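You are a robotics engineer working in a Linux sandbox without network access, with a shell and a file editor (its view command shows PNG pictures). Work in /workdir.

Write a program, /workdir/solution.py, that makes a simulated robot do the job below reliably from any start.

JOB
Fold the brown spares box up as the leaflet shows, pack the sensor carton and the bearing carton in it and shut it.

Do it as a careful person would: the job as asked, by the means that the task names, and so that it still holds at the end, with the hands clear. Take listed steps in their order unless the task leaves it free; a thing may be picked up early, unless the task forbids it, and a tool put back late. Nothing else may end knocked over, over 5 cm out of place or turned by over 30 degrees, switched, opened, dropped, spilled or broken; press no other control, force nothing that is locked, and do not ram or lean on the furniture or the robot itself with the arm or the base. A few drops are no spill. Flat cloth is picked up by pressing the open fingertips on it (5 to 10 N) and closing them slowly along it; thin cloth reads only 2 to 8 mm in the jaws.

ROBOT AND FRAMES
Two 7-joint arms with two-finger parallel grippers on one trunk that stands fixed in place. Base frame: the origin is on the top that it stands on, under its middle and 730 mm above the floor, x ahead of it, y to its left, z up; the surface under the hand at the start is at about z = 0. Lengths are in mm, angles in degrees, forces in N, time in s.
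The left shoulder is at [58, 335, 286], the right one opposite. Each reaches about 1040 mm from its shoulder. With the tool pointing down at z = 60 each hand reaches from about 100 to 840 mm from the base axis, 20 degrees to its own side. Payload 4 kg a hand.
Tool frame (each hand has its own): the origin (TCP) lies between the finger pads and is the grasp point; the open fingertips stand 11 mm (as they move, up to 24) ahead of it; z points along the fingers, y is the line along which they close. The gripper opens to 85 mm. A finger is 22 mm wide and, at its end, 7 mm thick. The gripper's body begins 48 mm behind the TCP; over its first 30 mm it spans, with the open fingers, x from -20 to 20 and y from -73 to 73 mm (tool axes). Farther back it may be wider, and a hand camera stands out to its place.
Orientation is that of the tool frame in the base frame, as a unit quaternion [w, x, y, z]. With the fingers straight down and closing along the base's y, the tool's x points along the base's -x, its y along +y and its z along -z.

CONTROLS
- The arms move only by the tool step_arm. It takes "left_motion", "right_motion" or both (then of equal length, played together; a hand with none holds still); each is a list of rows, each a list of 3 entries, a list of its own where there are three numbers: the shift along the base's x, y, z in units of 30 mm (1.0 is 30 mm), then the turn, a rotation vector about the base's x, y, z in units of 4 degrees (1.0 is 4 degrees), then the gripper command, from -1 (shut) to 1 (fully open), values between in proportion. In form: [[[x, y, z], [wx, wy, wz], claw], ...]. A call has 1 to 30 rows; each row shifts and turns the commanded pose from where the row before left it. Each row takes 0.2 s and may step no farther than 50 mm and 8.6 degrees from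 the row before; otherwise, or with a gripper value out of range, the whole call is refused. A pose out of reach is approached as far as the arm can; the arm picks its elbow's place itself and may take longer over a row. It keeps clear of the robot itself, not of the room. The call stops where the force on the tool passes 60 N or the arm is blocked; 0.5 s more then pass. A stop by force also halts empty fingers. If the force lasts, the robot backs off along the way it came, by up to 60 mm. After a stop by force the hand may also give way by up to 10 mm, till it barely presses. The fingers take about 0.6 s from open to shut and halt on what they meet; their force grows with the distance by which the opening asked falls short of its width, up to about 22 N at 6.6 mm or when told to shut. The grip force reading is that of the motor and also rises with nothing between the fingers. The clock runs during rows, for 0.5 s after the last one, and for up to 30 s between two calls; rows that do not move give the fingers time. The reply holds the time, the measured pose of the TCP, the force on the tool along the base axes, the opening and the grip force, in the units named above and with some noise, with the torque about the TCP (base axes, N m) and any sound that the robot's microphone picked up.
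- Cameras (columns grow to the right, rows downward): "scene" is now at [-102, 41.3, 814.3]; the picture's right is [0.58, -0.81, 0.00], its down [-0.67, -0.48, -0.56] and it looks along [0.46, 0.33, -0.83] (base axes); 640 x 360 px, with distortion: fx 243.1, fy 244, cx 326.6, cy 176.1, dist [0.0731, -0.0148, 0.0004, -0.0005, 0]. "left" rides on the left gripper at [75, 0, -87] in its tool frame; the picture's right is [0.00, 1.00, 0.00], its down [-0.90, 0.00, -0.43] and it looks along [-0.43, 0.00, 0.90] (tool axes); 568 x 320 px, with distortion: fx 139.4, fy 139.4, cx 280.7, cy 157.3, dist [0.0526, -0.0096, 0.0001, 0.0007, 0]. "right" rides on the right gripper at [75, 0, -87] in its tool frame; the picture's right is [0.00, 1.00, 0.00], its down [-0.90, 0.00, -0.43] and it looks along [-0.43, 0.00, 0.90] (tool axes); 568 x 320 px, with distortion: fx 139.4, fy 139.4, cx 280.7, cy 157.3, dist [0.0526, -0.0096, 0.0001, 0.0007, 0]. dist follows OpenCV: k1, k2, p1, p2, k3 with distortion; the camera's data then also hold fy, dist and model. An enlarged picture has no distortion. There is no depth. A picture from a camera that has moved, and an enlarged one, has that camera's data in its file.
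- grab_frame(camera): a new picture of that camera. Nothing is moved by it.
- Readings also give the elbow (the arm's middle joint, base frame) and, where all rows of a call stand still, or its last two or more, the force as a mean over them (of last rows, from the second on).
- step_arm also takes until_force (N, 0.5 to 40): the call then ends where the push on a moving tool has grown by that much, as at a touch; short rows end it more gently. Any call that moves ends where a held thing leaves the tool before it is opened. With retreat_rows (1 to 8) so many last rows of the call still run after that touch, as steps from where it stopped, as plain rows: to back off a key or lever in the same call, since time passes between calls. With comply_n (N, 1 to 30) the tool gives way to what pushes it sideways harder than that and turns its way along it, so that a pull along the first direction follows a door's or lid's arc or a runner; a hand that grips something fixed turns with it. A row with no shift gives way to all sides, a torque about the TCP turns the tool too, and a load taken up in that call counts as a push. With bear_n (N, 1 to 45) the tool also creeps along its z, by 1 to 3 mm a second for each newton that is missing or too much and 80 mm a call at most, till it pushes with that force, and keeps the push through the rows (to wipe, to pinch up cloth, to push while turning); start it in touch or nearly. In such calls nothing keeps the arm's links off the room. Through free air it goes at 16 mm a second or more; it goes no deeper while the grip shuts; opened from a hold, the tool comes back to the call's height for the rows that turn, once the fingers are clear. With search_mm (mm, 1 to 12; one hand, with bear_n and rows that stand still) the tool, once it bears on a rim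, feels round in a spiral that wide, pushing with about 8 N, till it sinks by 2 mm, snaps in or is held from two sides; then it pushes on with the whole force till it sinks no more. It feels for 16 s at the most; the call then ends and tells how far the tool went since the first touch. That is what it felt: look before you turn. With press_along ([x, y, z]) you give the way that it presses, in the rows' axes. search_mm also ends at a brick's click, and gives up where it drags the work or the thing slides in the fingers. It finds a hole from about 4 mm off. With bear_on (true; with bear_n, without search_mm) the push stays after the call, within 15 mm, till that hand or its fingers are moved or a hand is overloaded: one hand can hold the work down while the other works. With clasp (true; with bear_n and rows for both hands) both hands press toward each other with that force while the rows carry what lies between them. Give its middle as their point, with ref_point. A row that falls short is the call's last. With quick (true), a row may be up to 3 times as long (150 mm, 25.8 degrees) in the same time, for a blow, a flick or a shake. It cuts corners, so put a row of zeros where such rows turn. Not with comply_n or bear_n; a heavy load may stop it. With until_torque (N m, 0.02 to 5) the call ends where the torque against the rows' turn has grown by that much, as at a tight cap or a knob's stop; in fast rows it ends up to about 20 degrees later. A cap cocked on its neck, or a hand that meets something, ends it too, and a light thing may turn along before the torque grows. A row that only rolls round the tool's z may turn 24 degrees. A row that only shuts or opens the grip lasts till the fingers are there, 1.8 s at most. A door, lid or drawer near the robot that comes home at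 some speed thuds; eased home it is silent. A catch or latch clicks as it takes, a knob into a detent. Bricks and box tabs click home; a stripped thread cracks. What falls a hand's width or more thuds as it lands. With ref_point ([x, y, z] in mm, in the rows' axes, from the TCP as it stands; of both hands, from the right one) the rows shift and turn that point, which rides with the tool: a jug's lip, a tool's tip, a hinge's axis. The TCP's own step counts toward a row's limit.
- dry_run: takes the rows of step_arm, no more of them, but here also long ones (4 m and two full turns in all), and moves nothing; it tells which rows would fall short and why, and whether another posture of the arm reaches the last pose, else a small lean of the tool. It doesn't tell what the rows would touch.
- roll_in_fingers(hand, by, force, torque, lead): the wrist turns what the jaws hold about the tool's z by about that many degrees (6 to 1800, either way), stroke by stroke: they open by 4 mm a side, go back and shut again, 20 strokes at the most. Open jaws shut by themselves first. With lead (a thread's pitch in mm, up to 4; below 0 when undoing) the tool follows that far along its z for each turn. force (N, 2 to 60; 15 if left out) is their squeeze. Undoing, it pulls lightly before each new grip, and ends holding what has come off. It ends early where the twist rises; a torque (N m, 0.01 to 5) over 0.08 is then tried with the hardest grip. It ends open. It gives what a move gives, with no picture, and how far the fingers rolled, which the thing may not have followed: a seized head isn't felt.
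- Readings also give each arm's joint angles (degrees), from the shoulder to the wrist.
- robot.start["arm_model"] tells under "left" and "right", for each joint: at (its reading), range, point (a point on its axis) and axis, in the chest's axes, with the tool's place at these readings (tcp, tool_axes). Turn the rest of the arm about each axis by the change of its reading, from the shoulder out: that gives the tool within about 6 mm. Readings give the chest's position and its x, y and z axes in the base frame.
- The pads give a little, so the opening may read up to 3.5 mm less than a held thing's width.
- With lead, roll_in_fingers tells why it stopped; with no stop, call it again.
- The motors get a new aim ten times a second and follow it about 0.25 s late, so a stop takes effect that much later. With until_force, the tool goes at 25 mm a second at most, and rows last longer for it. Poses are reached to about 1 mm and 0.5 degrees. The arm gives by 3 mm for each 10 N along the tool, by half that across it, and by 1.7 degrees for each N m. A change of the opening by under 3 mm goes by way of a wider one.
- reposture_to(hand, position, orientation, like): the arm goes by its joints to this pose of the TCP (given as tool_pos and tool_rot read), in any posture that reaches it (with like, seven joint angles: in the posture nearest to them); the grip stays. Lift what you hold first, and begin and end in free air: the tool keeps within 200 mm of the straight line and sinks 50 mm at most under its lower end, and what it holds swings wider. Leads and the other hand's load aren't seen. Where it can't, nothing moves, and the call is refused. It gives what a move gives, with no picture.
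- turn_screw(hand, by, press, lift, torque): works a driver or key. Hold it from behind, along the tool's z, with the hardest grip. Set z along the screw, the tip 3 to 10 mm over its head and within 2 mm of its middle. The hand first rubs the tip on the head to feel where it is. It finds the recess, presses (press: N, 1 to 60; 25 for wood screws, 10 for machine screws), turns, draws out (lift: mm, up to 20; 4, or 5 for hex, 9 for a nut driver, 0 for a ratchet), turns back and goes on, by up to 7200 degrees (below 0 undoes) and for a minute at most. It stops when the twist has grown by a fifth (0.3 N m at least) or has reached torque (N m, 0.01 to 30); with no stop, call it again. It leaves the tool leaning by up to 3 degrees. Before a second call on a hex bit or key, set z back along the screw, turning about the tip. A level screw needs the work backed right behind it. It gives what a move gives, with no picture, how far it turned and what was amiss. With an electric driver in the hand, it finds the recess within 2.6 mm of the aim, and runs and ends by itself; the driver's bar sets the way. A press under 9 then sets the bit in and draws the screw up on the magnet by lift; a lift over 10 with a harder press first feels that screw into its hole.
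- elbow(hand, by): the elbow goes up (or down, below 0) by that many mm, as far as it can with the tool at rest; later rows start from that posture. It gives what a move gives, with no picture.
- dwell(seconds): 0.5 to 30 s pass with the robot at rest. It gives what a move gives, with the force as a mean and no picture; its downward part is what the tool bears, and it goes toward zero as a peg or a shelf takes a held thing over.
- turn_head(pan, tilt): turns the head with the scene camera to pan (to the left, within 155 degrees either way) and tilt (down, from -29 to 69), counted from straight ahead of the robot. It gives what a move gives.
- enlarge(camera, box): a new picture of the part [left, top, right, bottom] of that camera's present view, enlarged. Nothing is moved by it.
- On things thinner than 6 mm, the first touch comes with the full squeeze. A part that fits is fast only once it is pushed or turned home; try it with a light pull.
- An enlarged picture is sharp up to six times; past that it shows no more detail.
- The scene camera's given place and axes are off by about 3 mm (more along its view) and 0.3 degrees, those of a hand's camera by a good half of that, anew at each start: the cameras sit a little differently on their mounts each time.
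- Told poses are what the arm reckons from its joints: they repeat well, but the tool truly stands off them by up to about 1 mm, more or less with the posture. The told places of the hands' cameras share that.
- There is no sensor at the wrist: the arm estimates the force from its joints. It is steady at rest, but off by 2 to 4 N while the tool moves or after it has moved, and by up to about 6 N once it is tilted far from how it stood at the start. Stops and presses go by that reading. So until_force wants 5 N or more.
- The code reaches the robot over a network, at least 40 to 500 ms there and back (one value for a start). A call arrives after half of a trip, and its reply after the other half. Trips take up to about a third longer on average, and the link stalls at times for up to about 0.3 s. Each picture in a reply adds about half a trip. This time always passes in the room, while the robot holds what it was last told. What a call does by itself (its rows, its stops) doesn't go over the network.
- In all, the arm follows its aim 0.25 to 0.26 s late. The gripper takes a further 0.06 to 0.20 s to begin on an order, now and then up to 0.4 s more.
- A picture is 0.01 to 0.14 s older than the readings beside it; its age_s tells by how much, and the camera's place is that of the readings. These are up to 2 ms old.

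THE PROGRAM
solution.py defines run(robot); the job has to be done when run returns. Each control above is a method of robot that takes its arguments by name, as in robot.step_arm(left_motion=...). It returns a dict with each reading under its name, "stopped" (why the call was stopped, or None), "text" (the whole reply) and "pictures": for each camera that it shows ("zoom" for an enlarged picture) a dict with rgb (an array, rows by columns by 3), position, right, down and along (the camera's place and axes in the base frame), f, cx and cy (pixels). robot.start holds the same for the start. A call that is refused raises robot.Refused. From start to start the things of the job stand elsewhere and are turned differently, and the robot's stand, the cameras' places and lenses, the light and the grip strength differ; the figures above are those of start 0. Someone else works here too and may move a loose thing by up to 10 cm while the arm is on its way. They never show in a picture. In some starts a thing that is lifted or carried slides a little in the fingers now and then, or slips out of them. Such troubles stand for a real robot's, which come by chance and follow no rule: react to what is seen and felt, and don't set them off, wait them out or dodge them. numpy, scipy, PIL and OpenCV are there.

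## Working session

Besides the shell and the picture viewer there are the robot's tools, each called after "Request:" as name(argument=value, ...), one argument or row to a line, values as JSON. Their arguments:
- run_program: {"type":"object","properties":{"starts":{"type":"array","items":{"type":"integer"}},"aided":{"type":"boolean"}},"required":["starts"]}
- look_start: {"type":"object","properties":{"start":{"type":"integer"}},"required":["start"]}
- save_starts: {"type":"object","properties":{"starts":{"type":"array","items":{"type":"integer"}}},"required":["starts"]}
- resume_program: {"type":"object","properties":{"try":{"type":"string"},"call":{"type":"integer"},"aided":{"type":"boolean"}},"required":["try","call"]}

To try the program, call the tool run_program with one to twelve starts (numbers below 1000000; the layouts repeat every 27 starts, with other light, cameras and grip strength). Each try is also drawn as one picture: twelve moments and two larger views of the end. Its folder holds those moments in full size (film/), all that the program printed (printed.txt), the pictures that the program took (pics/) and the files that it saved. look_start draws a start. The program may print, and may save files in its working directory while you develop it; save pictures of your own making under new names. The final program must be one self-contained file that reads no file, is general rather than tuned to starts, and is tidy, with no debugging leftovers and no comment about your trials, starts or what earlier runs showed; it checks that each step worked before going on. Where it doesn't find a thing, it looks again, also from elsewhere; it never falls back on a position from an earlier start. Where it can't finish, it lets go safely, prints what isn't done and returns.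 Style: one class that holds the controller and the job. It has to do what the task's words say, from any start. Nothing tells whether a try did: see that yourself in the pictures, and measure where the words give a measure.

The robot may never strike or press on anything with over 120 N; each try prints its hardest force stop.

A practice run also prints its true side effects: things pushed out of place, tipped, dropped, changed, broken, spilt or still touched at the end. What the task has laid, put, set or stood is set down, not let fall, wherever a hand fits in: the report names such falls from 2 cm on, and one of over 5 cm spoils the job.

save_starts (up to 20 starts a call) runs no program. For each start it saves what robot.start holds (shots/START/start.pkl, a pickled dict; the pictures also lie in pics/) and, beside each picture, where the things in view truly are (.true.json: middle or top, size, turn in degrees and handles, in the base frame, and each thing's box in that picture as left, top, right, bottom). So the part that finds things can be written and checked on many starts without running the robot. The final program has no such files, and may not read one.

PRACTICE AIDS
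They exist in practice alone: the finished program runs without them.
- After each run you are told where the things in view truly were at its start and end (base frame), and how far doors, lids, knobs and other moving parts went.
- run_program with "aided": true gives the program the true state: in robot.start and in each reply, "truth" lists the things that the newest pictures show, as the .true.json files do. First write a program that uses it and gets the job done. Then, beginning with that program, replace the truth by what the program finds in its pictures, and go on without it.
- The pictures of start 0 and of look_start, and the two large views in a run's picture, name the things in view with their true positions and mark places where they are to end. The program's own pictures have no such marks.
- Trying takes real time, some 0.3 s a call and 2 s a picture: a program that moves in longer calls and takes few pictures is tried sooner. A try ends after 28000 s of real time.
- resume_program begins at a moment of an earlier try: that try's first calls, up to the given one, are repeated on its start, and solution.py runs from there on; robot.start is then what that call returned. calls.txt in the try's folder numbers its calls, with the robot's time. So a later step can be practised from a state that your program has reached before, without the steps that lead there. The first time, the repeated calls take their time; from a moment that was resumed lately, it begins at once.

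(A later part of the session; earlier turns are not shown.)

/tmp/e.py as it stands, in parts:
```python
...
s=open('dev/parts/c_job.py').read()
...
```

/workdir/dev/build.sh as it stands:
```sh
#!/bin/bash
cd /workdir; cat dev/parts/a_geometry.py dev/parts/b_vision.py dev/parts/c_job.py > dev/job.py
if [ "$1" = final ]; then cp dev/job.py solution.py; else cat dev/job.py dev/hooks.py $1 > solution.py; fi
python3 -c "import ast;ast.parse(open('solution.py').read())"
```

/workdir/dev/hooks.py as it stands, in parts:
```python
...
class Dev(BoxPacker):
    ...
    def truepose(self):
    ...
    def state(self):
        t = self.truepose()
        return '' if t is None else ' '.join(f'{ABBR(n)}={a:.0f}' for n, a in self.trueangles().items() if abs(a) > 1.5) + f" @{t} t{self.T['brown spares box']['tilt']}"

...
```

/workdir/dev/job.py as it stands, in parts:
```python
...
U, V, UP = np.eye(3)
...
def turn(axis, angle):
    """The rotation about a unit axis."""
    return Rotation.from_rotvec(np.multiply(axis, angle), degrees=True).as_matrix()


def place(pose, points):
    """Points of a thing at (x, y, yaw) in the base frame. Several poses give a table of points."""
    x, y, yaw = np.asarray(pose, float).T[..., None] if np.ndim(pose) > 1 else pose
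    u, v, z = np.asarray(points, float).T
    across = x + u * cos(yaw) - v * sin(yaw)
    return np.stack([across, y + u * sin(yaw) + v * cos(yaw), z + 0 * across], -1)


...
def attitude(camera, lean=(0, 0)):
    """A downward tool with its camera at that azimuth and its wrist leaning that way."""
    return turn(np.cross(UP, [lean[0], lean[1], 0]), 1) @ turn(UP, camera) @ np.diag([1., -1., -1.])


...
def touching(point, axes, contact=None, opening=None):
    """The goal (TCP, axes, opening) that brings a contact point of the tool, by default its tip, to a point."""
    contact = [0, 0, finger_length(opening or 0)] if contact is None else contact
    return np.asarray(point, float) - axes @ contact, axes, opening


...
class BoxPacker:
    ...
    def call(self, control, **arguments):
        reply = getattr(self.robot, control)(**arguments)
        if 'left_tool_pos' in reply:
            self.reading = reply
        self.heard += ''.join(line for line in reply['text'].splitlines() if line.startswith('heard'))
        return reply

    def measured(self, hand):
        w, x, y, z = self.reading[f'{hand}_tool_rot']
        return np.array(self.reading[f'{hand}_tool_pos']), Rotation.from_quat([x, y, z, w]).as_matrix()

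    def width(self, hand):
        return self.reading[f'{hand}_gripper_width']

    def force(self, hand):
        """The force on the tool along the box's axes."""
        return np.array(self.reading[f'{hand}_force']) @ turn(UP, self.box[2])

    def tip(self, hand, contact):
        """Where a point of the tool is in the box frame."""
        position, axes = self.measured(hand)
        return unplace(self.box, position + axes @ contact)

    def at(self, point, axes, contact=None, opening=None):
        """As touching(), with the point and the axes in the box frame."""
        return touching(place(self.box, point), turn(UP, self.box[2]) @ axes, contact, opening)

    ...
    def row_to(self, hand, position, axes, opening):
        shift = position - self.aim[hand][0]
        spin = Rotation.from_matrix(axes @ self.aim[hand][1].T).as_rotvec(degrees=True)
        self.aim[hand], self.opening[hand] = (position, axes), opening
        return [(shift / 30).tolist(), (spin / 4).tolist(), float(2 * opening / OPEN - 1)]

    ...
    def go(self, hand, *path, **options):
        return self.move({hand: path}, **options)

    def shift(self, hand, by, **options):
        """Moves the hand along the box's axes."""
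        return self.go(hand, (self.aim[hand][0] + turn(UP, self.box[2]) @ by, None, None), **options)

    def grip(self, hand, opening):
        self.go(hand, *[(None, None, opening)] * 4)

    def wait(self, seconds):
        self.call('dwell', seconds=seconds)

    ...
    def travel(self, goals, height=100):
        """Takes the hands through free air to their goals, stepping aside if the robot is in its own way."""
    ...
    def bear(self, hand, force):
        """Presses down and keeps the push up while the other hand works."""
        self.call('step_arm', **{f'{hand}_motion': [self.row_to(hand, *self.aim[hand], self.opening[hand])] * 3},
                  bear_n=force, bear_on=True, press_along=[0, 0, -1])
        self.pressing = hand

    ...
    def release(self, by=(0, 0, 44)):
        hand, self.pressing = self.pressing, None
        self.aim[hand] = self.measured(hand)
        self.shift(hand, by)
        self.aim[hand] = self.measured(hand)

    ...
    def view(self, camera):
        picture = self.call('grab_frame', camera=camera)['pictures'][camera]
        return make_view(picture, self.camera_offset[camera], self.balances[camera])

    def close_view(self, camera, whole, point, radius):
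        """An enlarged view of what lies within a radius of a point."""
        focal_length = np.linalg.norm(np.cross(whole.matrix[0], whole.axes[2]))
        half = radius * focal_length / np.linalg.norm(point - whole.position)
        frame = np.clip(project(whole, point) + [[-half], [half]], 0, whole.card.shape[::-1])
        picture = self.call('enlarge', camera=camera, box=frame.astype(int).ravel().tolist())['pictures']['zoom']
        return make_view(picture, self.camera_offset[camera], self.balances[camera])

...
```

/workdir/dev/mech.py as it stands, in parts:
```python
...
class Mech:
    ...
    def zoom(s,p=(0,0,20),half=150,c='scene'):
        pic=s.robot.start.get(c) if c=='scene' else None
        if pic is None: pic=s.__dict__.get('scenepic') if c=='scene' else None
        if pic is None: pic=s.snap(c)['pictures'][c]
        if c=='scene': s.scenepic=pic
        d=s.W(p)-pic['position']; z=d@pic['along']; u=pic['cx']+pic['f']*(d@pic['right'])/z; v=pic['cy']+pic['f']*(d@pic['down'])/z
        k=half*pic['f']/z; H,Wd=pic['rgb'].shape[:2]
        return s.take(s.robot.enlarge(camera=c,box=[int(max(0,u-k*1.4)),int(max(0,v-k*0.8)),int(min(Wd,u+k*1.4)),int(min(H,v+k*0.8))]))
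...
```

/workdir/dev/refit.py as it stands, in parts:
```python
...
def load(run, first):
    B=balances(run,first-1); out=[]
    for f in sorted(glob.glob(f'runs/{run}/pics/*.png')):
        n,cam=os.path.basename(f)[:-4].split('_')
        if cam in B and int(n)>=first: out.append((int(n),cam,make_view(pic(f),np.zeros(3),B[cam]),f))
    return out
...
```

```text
truly, parts that move: brown spares box lid flap turns from 90 (shut) to 0 (open) degrees: 0 at the start, 0 to 116.2 on the way, 86.5 at the end; brown spares box right lid wing turns from 90 (shut) to 0 (open) degrees: 0 at the start, 0 to 161.4 on the way, 94.6 at the end; brown spares box lid turns from 90 (shut) to 0 (open) degrees: -0 at the start, -1.7 to 93.1 on the way, 93.1 at the end; brown spares box left front ear turns from 90 (shut) to 0 (open) degrees: -0 at the start, -73.3 to 142 on the way, 89.6 at the end; brown spares box inner wall turns from 90 (shut) to 0 (open) degrees: 0 at the start, -0.6 to 109.3 on the way, 91.2 at the end; brown spares box wall top turns from 90 (shut) to 0 (open) degrees: -0 at the start, -0.1 to 98.6 on the way, 88 at the end; brown spares box front wall turns from 90 (shut) to 0 (open) degrees: -0 at the start, -0.1 to 90.7 on the way, 89.4 at the end; brown spares box left lid wing turns from 90 (shut) to 0 (open) degrees: 0 at the start, 0 to 172 on the way, 96.3 at the end
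The box is folded, packed and shut.

start 171: the program ran to its end; ended at 734 s after 360 calls; force stops 0; side effects: none; picture: runs/073_start171/film.png
truly, at the start (base frame, mm): brown spares box middle [336.0, 346.0, 2.0], turned 83.0 degrees; sensor carton middle [391.0, 533.0, 10.0], turned 100.0 degrees; brown spares box inside top [335.0, 346.0, 3.0], turned 83.0 degrees; bearing carton middle [199.0, 516.0, 10.0], turned 44.0 degrees; green plug middle [64.0, 691.0, 6.0], turned -90.0 degrees; grey plug middle [109.0, 682.0, 6.0], turned 90.0 degrees; yellow plug middle [154.0, 695.0, 6.0], turned -90.0 degrees; blue plug middle [199.0, 685.0, 6.0], turned -90.0 degrees; wiring chart middle [-195.0, 885.0, 133.0], turned 90.0 degrees; brown spares box left front ear middle [416.0, 226.0, 2.0], turned to -0.0 degrees (shut 90.0, open 0.0); brown spares box left side middle [324.0, 237.0, 2.0], turned to 0.0 degrees (shut 90.0, open 0.0); brown spares box left back ear middle [235.0, 247.0, 2.0], turned to 0.0 degrees (shut 90.0, open 0.0); orange t-shirt middle [265.0, -202.0, 13.0], its own corners (two of the hem, then the upper outer ends) [[434.0, -37.0, 16.0], [442.0, -377.0, 8.0], [223.0, -330.0, 1.0], [125.0, -14.0, 5.0]], the middle of its top edge [162.0, -294.0, 2.0], 55% lying open; brown spares box front wall middle [426.0, 336.0, 2.0], turned to -0.0 degrees (shut 90.0, open 0.0); brown spares box wall top middle [453.0, 333.0, 2.0], turned to -0.0 degrees (shut 90.0, open 0.0); brown spares box right lid wing middle [171.0, 465.0, 2.0], turned to 0.0 degrees (shut 90.0, open 0.0)
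truly, at the end (base frame, mm): brown spares box middle [388.0, 257.0, 2.0], turned 106.0 degrees; sensor carton middle [410.0, 262.0, 13.0], turned 105.0 degrees; brown spares box inside top [386.0, 256.0, 3.0], turned 106.0 degrees; bearing carton middle [360.0, 250.0, 13.0], turned 105.0 degrees; brown spares box right lid wing middle [362.0, 333.0, 31.0], turned to 94.6 degrees (shut 90.0, open 0.0); brown spares box right side middle [365.0, 340.0, 25.0], turned to 90.0 degrees (shut 90.0, open 0.0); brown spares box right back ear middle [311.0, 297.0, 25.0], turned to 89.4 degrees (shut 90.0, open 0.0); brown spares box lid middle [381.0, 255.0, 48.0], turned to 92.8 degrees (shut 90.0, open 0.0); brown spares box back wall middle [323.0, 238.0, 25.0], turned to 87.3 degrees (shut 90.0, open 0.0); brown spares box wall top middle [449.0, 274.0, 49.0], turned to 91.2 degrees (shut 90.0, open 0.0); brown spares box lid flap middle [441.0, 271.0, 29.0], turned to 86.8 degrees (shut 90.0, open 0.0); brown spares box inner wall middle [445.0, 273.0, 25.0], turned to 88.0 degrees (shut 90.0, open 0.0); brown spares box front wall middle [452.0, 275.0, 25.0], turned to 89.4 degrees (shut 90.0, open 0.0); brown spares box left lid wing middle [405.0, 178.0, 31.0], turned to 96.7 degrees (shut 90.0, open 0.0); brown spares box left side middle [411.0, 173.0, 25.0], turned to 89.5 degrees (shut 90.0, open 0.0); brown spares box left back ear middle [343.0, 181.0, 25.0], turned to 89.4 degrees (shut 90.0, open 0.0)
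truly, parts that move: brown spares box left front ear turns from 90 (shut) to 0 (open) degrees: -0 at the start, -73.4 to 144.3 on the way, 89.6 at the end; brown spares box left side turns from 90 (shut) to 0 (open) degrees: 0 at the start, 0 to 159.2 on the way, 89.5 at the end; brown spares box left back ear turns from 90 (shut) to 0 (open) degrees: 0 at the start, -73.3 to 140 on the way, 89.4 at the end; brown spares box front wall turns from 90 (shut) to 0 (open) degrees: -0 at the start, -0 to 90.6 on the way, 89.4 at the end; brown spares box wall top turns from 90 (shut) to 0 (open) degrees: -0 at the start, -0.9 to 98.4 on the way, 91.2 at the end; brown spares box right lid wing turns from 90 (shut) to 0 (open) degrees: 0 at the start, 0 to 161.6 on the way, 94.6 at the end; brown spares box right side turns from 90 (shut) to 0 (open) degrees: 0 at the start, 0 to 159.8 on the way, 90 at the end; brown spares box right back ear turns from 90 (shut) to 0 (open) degrees: 0 at the start, -75.3 to 150.4 on the way, 89.4 at the end
The box is folded, packed and shut.
```

```bash
cd /workdir; ls -d runs/*start15 runs/*start42 runs/*start69 runs/*start123 runs/*start150 2>/dev/null; for r in $(ls -d runs/*_start15 runs/*_start42 runs/*_start69 2>/dev/null); do echo "== $r"; cut -c1-230 $r/printed.txt | head -24; done
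```

```text
runs/034_start15
runs/041_start15
runs/042_start15
runs/043_start15
runs/044_start15
runs/045_start15
runs/052_start69
runs/059_start15
runs/066_start123
runs/068_start15
runs/070_start150
== runs/034_start15
Stopped: the blank does not follow the fingers. Not done: lay the blank straight, fold the sides up, fold the front ears in, roll the front wall in, fold the back ears in, crease the wings and the flap, raise the back wall, pack t
END 155.6  @[375.6 370.4  92.2] t0
== runs/041_start15
== runs/042_start15
 @[ 353.1  336.4 -157.1] t0 [315.0, -52.0, 13.0] [[492.0, -227.0, 8.0], [484.0, 114.0, 16.0], [181.0, 146.0, 7.0], [219.0, -180.0, 14.0]] [452.0, 100.0, 4.0]
 @[ 341.6  362.8 -157.4] t0 [315.0, -45.0, 13.0] [[492.0, -226.0, 9.0], [491.0, 125.0, 7.0], [178.0, 153.0, 7.0], [219.0, -178.0, 15.0]] [440.0, 127.0, 4.0]
 @[ 330.4  389.  -156.8] t0 [316.0, -27.0, 11.0] [[518.0, 150.0, 5.0], [173.0, 170.0, 7.0], [215.0, -172.0, 4.0], [509.0, -201.0, 9.0]] [431.0, 154.0, 4.0]
END 27.8  @[ 330.4  389.  -156.8] t0
== runs/043_start15
 @[ 353.1  336.4 -157.1] t0 [315.0, -52.0, 13.0] [[492.0, -227.0, 8.0], [484.0, 114.0, 16.0], [181.0, 146.0, 7.0], [219.0, -180.0, 14.0]] [452.0, 100.0, 4.0]
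 @[ 345.4  368.6 -158.4] t0 [317.0, -42.0, 13.0] [[498.0, 131.0, 4.0], [179.0, 153.0, 7.0], [219.0, -177.0, 15.0], [499.0, -220.0, 9.0]] [439.0, 131.0, 4.0]
 @[ 344.   375.8 -158.8] t0 [318.0, -40.0, 12.0] [[504.0, -213.0, 9.0], [502.0, 136.0, 2.0], [179.0, 153.0, 7.0], [219.0, -177.0, 15.0]] [437.0, 137.0, 4.0]
 @[ 336.   413.6 -159.9] t0 [321.0, -15.0, 10.0] [[526.0, -170.0, -20.0], [522.0, 182.0, -5.0], [169.0, 171.0, 7.0], [219.0, -167.0, 2.0]] [424.0, 174.0, 5.0]
Traceback (most recent call last):
  File "solution.py", line 1243, in run
    (globals().get('RESUME') or Dev.run)(job)
    ~~~~~~~~~~~~~~~~~~~~~~~~~~~~~~~~~~~~^^^^^
  File "solution.py", line 1260, in RESUME
    s.lay_blank(); shot()
    ~~~~~~~~~~~^^
  File "solution.py", line 726, in lay_blank
    raise RuntimeError('the blank does not follow the fingers')
RuntimeError: the blank does not follow the fingers

END 286.0  @[ 284.   593.6 -155. ] t1
== runs/044_start15
before F [1.5, -1.2, -0.2] w 49.6 FLA=4 LW=3 @[ 353.2  336.4 -157.1] t0 [316.0, -50.0, 13.0] [453.0, 101.0, 5.0]
(0, 0, 25) F [1.9, 0.0, -0.4] w 3.1  @[ 355.2  335.8 -157.6] t0 [320.0, -42.0, 14.0] [453.0, 99.0, 6.0]
(0, -20, 15) F [0.2, 6.0, -2.3] w 3.1 LID=3 FLA=2 @[ 367.   330.4 -162. ] t0 [320.0, -44.0, 15.0] [446.0, 87.0, 10.0]
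(0, -20, 0) F [-0.1, 1.0, 0.2] w 2.7 LID=4 @[ 376.   311.  -164.8] t0 [319.0, -47.0, 15.0] [443.0, 64.0, 11.0]
(0, -20, 0) F [-0.8, 5.5, -0.3] w 2.7 LID=4 @[ 378.4  302.4 -165.6] t0 [319.0, -48.0, 15.0] [442.0, 55.0, 12.0]
(0, -20, 0) F [-0.3, 0.9, 0.5] w 2.7 LID=5 @[ 383.8  276.  -166.6] t0 [320.0, -55.0, 15.0] [443.0, 28.0, 14.0]
END 39.2 LID=5 @[ 383.8  276.  -166.6] t0
== runs/045_start15
before F [0.1, -0.2, 7.5] [-4.2, 3.0, 33.5] w 3.1 FLA=3 LW=2 @[ 355.8  335.6 -157.8] t0 [320.0, -42.0, 13.0] [453.0, 99.0, 4.0]
(0, 0, 20) F [1.4, 0.6, -0.7] [-4.5, 3.0, 36.2] w 3.1 FLA=4 LW=2 @[ 355.8  335.6 -157.8] t0 [320.0, -42.0, 13.0] [453.0, 99.0, 4.0]
(0, -15, 10) F [0.2, 5.2, -1.8] [-4.1, 2.8, 36.3] w 3.1 FLA=6 LW=2 @[ 355.8  335.4 -157.8] t0 [320.0, -43.0, 14.0] [453.0, 99.0, 5.0]
(0, -15, 0) F [0.3, 9.7, -1.8] [-3.4, 1.2, 35.6] w 3.1 FLA=3 LW=2 @[ 356.   334.6 -157.9] t0 [319.0, -44.0, 13.0] [453.0, 98.0, 4.0]
(0, -15, 0) F [-0.7, 17.3, -3.0] [-0.8, -2.8, 37.2] w 3.7 LID=2 @[ 358.4  332.8 -158.5] t0 [319.0, -44.0, 13.0] [452.0, 95.0, 5.0]
(0, -15, 0) F [-0.6, 23.4, -3.7] [1.1, -12.5, 36.3] w 2.4 LID=2 FLA=-2 @[ 361.8  328.2 -159.8] t0 [319.0, -45.0, 13.0] [450.0, 88.0, 6.0]
(0, -15, 0) F [-1.6, 29.2, -5.4] [1.9, -18.4, 35.5] w 2.7 LID=3 FLA=-2 @[ 368.2  321.4 -162.3] t0 [318.0, -47.0, 13.0] [446.0, 78.0, 7.0]
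(0, -15, 0) F [-1.1, 28.1, -5.7] [1.4, -18.3, 32.5] w 2.7 LID=3 FLA=-4 @[ 373.   308.  -163.3] t0 [318.0, -49.0, 14.0] [445.0, 63.0, 8.0]
(0, -15, 0) F [-1.5, 17.7, -2.8] [1.3, -12.2, 33.0] w 2.4 LID=3 FLA=-2 @[ 378.8  288.  -164.4] t0 [320.0, -55.0, 14.0] [448.0, 42.0, 8.0]
END 43.4 LID=3 FLA=-2 @[ 378.8  288.  -164.4] t0
== runs/052_start69
Stopped: the blank is caught in something that would be dragged along. Not done: lay the blank straight, fold the sides up, fold the front ears in, roll the front wall in, fold the back ears in, crease the wings and the flap, rais
END 12.9  @[ 353.   336.4 -157.2] t0
== runs/059_start15
== runs/068_start15
pinned F [1.3, -0.9, 0.7] [-4.9, 2.6, 22.2] w 40.1 FLA=2 @[ 353.   336.4 -157.2] t0 [315.0, -52.0, 13.0]
down F [1.3, -0.9, 2.6] [-9.2, 4.7, 43.5] w 44.5  @[ 353.   335.6 -157.2] t1 [315.0, -50.0, 13.0]
shut F [-3.2, -1.2, 8.0] [-8.9, 4.6, 42.7] w 4.4  @[ 353.   335.4 -157.2] t1 [316.0, -48.0, 13.0]
(0, 0, 10) F [-1.5, -1.6, 0.7] [-7.0, 2.8, 42.6] w 4.4 FLA=2 @[ 352.   333.  -156.1] t0 [316.0, -48.0, 13.0]
(-5, -8, 5) F [0.1, 1.7, -1.5] [-5.6, 2.3, 42.9] w 4.4  @[ 351.8  332.4 -155.7] t1 [316.0, -49.0, 13.0]
(-5, -8, 3) F [0.2, -0.3, 0.2] [-5.4, 2.4, 42.4] w 4.1  @[ 351.6  332.  -155.6] t1 [316.0, -49.0, 13.0]
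(-5, -8, 0) F [-0.7, 0.9, 0.5] [-6.3, 2.8, 44.3] w 4.1  @[ 351.6  331.8 -155.5] t1 [316.0, -49.0, 13.0]
(-5, -8, 0) F [0.9, 0.2, 0.2] [-6.3, 2.6, 44.5] w 4.1  @[ 351.6  331.8 -155.4] t1 [315.0, -50.0, 13.0]
(-5, -8, 0) F [0.1, 2.4, 0.2] [-5.7, 2.4, 44.2] w 4.1  @[ 351.4  331.2 -155.4] t1 [315.0, -50.0, 13.0]
(-5, -8, 0) F [1.3, 4.7, 0.8] [-5.3, 2.4, 44.0] w 4.1  @[ 351.2  331.2 -155.3] t1 [315.0, -50.0, 13.0]
(-5, -8, 0) F [2.1, 9.8, -0.7] [-4.9, 1.6, 44.1] w 4.1  @[ 350.4  330.2 -154.9] t1 [315.0, -50.0, 13.0]
(-5, -8, 0) F [4.8, 14.2, -2.0] [-3.7, -1.6, 43.6] w 4.1  @[ 346.2  324.4 -153.4] t1 [315.0, -51.0, 13.0]
(-5, -8, 0) F [6.1, 16.2, -2.0] [-2.3, -6.7, 43.1] w 4.1 RW=2 @[ 338.4  314.2 -150.7] t2 [315.0, -52.0, 13.0]
(-5, -8, 0) F [9.0, 21.8, -4.6] [-0.9, -11.4, 42.8] w 4.1 RS=2 RW=2 @[ 330.2  304.  -147.8] t2 [315.0, -52.0, 13.0]
(-5, -8, 0) F [11.1, 26.3, -6.7] [-3.1, -17.2, 43.5] w 4.1 RS=2 RW=2 @[ 321.4  293.2 -145.8] t2 [316.0, -54.0, 13.0]
after F [1.8, -1.7, 0.8] [-4.5, -12.5, 44.3] w 40.1 FLA=2 RW=2 @[ 323.   298.2 -146. ] t1 [317.0, -52.0, 14.0]
END 63.3 FLA=2 RW=2 @[ 323.   298.2 -146. ] t1cut: runs/041_start15/printed.txt: No such file or directory
cut: runs/059_start15/printed.txt: No such file or directory
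```

View /workdir/runs/073_start159/film.png

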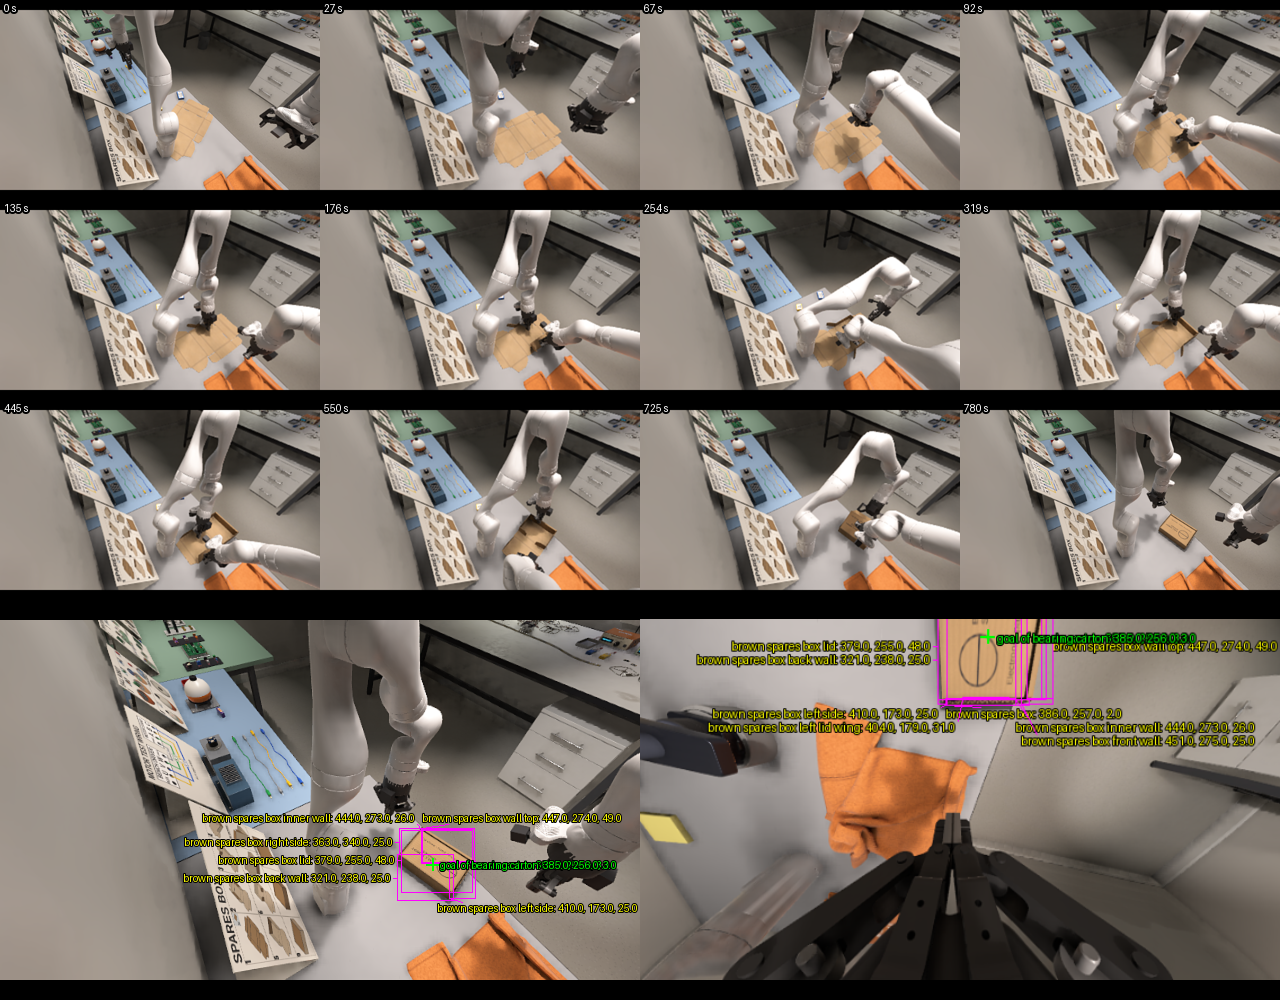

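```bash
cd /workdir; ls runs/068_start15/pics runs/045_start15/pics runs/044_start15/pics runs/043_start15/pics | head -70; python3 - <<'E'
import glob,cv2,numpy as np
fs=sorted(glob.glob('runs/068_start15/pics/*zoom.png'))
ims=[cv2.resize(cv2.imread(f),(480,480)) for f in fs[:6]]
while len(ims)<6: ims.append(np.zeros((480,480,3),np.uint8))
cv2.imwrite('/tmp/shirt.png',np.vstack([np.hstack(ims[:3]),np.hstack(ims[3:])])); print(fs)
E
```

```text
runs/043_start15/pics:
000_left.json
000_left.png
000_right.json
000_right.png
000_scene.json
000_scene.png
003_left.json
003_left.png
004_right.json
004_right.png
005_zoom.json
005_zoom.png
006_right.json
006_right.png
007_zoom.json
007_zoom.png
015_left.json
015_left.png
016_right.json
016_right.png
017_zoom.json
017_zoom.png
018_right.json
018_right.png
019_zoom.json
019_zoom.png
027_left.json
027_left.png
028_right.json
028_right.png
029_zoom.json
029_zoom.png
030_right.json
030_right.png
031_zoom.json
031_zoom.png
039_left.json
039_left.png
040_right.json
040_right.png
041_zoom.json
041_zoom.png
042_right.json
042_right.png
043_zoom.json
043_zoom.png
046_left.json
046_left.png
047_right.json
047_right.png
048_zoom.json
048_zoom.png
055_left.json
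055_left.png
056_right.json
056_right.png
057_zoom.json
057_zoom.png
065_left.json
065_left.png
066_right.json
066_right.png
067_zoom.json
067_zoom.png
075_left.json
075_left.png
076_right.json
076_right.png
077_zoom.json
['runs/068_start15/pics/005_zoom.png', 'runs/068_start15/pics/019_zoom.png', 'runs/068_start15/pics/029_zoom.png', 'runs/068_start15/pics/039_zoom.png', 'runs/068_start15/pics/048_zoom.png', 'runs/068_start15/pics/054_zoom.png']
```

View /tmp/shirt.png

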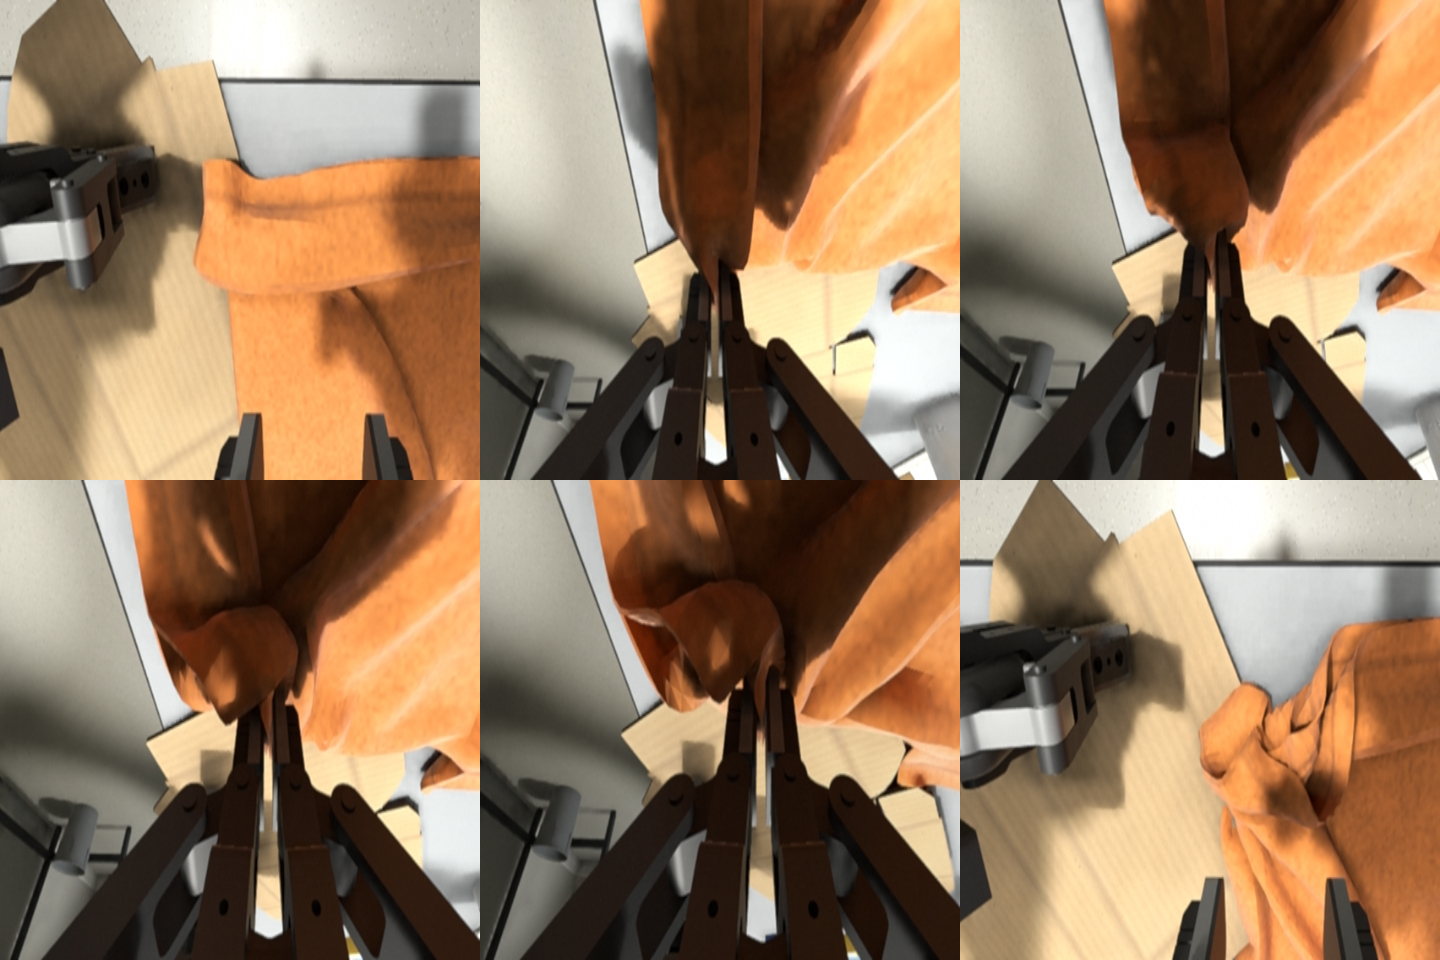

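```bash
cd /workdir; python3 - <<'E'
import glob,cv2,numpy as np
fs=sorted(glob.glob('runs/043_start15/pics/*zoom.png'))[:8]+sorted(glob.glob('runs/042_start15/pics/*zoom.png'))[:4]
ims=[cv2.resize(cv2.imread(f),(400,400)) for f in fs]
while len(ims)<12: ims.append(np.zeros((400,400,3),np.uint8))
cv2.imwrite('/tmp/shirt.png',np.vstack([np.hstack(ims[i:i+4]) for i in (0,4,8)])); print(fs)
E
sed -n '/^def RESUME/,$p' runs/043_start15/solution.py; sed -n '/^def RESUME/,$p' runs/045_start15/solution.py; grep -n ">>" runs/043_start15/log.txt | head -5 | cut -c1-250
```

```text
['runs/043_start15/pics/005_zoom.png', 'runs/043_start15/pics/007_zoom.png', 'runs/043_start15/pics/017_zoom.png', 'runs/043_start15/pics/019_zoom.png', 'runs/043_start15/pics/029_zoom.png', 'runs/043_start15/pics/031_zoom.png', 'runs/043_start15/pics/041_zoom.png', 'runs/043_start15/pics/043_zoom.png', 'runs/042_start15/pics/005_zoom.png', 'runs/042_start15/pics/007_zoom.png', 'runs/042_start15/pics/016_zoom.png', 'runs/042_start15/pics/018_zoom.png']
def RESUME(s):
    def shot():
        s.survey(); v = s.view('right'); s.close_view('right', v, place(s.box, [0, 250, 0]), 140)
        print(s.state(), s.T['orange t-shirt']['centre'], s.T['orange t-shirt']['corners'], s.T[TRUE['flap']]['centre'])
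    shot()
    for _ in range(3):
        if not s.free_blank(): break
        shot()
    s.calibrate = lambda hand: None
    s.lay_blank(); shot()
def RESUME(s):
    def shot(tag, pic=True):
        if pic: v = s.view('right'); s.close_view('right', v, place(s.box, [30, 250, 0]), 110)
        print(tag, 'F', s.reading['right_force'], s.reading['left_force'], 'w', s.width('right'), s.state(), s.T['orange t-shirt']['centre'], s.T[TRUE['flap']]['centre'])
    s.box = np.array([355, 336, -157.5]); s.opening = {'left': 0, 'right': 0}
    s.bear('left', 35); shot('before')
    for i, d in enumerate(((0, 0, 20), (0, -15, 10), (0, -15, 0), (0, -15, 0), (0, -15, 0), (0, -15, 0), (0, -15, 0), (0, -15, 0))):
        s.go('right', (s.aim['right'][0] + d, None, None), step=5); shot(d, i in (1, 4, 7))
16:  43   59s    >> ['stopped in row 18 (left hand): the force on the tool passed its limit at 60 N (the readings are from after the stop); the commanded pose is now the measured one']
20:  51   72s    >> ['stopped in row 18 (left hand): the force on the tool passed its limit at 60 N (the readings are from after the stop); the commanded pose is now the measured one']
57: 115  173s    >> ['stopped in row 16 (left hand): the force on the tool passed its limit at 60 N (the readings are from after the stop); the commanded pose is now the measured one']
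67: 131  199s    >> ['stopped in row 19 (left hand): the force on the tool passed its limit at 60 N (the readings are from after the stop); the commanded pose is now the measured one']
79: 147  228s    >> ['heard: thud']
```

View /tmp/shirt.png

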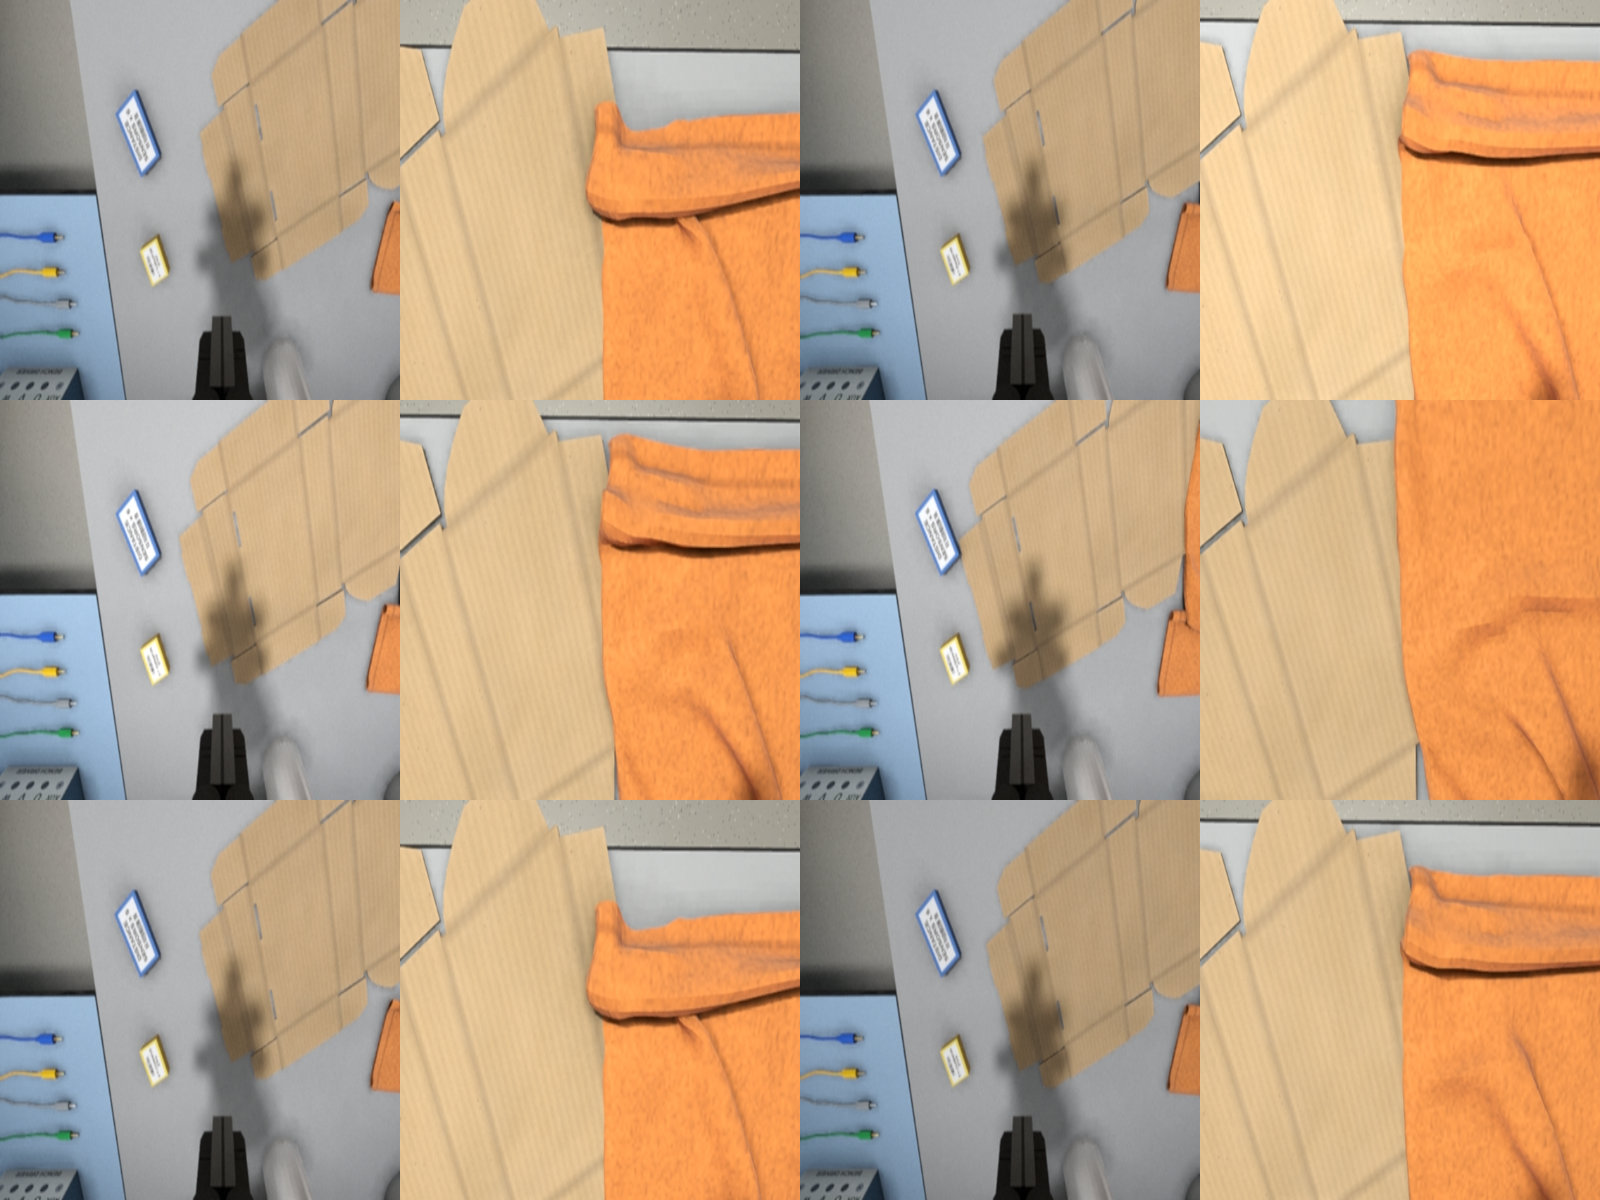

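```bash
cd /workdir; cmp solution.py dev/solution_073.py && echo "solution.py = 073 clean"; diff -r dev/parts dev/parts_073 && echo parts same; cat runs/070_start150/calls.txt | head
```

```text
solution.py = 073 clean
parts same
1 5.3 s step_arm
2 5.7 s grab_frame
3 6.2 s grab_frame
4 9.5 s enlarge
5 11.5 s step_arm
6 13.3 s step_arm
```

```bash
cd /workdir; python3 - <<'E'
import json
F={}
for k,r in (('wipe','068_start15'),('lift','052_start69'),('wiggle','066_start123'),('creep','070_start150')):
    F[k]=json.load(open(f'runs/{r}/pics/000_scene.json'))['f']
print(F)
open('dev/x.py','w').write('''

def RESUME(s):
    F = %r
    kind = min(F, key=lambda k: abs(F[k] - s.robot.start['pictures']['scene']['f'])); print(kind)
    s.box = np.array([353, 336.4, -157.2]); home = s.box.copy()
    def shot(tag, pic=False, out=print):
        if pic: v = s.view('right'); s.close_view('right', v, place(home, [30, 250, 0]), 130)
        out(tag, 'F', s.force('right'), s.force('left'), 'w', s.width('right'), s.state(), s.T['orange t-shirt']['centre'])
    def pin(u, v=185):
        s.travel({'left': touching(place(s.truepose(), [u, v, 12]), attitude(0, (-10, 28)), opening=0)}, 60); s.bear('left', 42)
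    def overview(tag):
        s.travel({'right': touching([400, 30, 150], attitude(0), opening=40)}, 60); shot(tag, True)
    s.travel({'left': touching(place(home, [0, 185, 80]), attitude(0, (-10, 28)), opening=0), 'right': touching([400, 30, 150], attitude(0), opening=40)}, 150)
    shot('start', True)
    ax = attitude(-67, (4, -10))
    if kind == 'wipe':
        for u in (-25, -5, 15, 35, 55, 75, 100):
            s.box = s.truepose(); v0 = 256 - (u + 35) * 0.36 - 24
            s.travel({'right': s.at([u, v0 + 40, 50], ax, opening=0)}, 50)
            pin(min(u, 70), v0 - 48)
            s.go('right', s.at([u, v0, 15], ax), step=15); s.go('right', s.at([u, v0, 3], ax), step=4)
            fs = []
            for v in np.arange(v0 + 8, 296 if u < 80 else 260, 8):
                ok = s.go('right', s.at([u, v, 3], ax), step=4); fs.append(s.force('right')[1:].round().tolist())
                if not ok or s.force('right')[1] < -30: break
            print(u, fs); shot(u); s.shift('right', [0, 0, 40])
            if u in (15, 55, 100): overview(u)
    else:
        u, v = {'lift': (5, 262), 'wiggle': (20, 290), 'creep': (20, 290)}[kind]
        pin(u, v - 58 if kind == 'lift' else 215)
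        s.travel({'right': s.at([u, v, 25], ax, opening=44)}, 60)
        s.call('step_arm', right_motion=[s.row_to('right', *s.aim['right'], 44)] * 6, bear_n=8, press_along=[0, 0, -1])
        s.aim['right'] = s.measured('right')
        s.call('step_arm', right_motion=[s.row_to('right', *s.aim['right'], o) for o in np.linspace(44, 0, 14)], bear_n=8, press_along=[0, 0, -1])
        s.aim['right'] = s.measured('right'); shot('shut')
        if kind == 'lift':
            for i in range(12):
                s.shift('right', [0, 1, 6], step=3); s.wait(1); shot(i, i %% 4 == 3)
                if s.force('right')[2] < -28: break
        else:
            s.shift('right', [0, 0, 8])
            for i in range(10):
                for _ in range(6):
                    if s.force('right')[1] < -13: break
                    s.shift('right', [0, 4, 0], step=3); s.wait(0.5)
                p = s.aim['right'][0]
                if kind == 'wiggle':
                    side = turn(UP, s.box[2]) @ U
                    s.go('right', *[(p + side * 18 * k + UP * 6 * k, None, None) for k in (1, -1) * 7], (p, None, None), step=45)
                    s.wait(1)
                else: s.wait(8)
                shot((i, s.tip('right', [0, 0, 0]).round().tolist()), i %% 5 == 4)
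                if s.tip('right', [0, 0, 0])[1] > v + 90: break
        s.grip('right', 40); overview('after')
    s.release(); s.travel({'left': touching([400, 250, 150], attitude(0), opening=0)}, 150); overview('end')
''' % F)
E
dev/build.sh dev/x.py
```

```text
{'wipe': 230.3, 'lift': 257.4, 'wiggle': 271.9, 'creep': 230.2}
```

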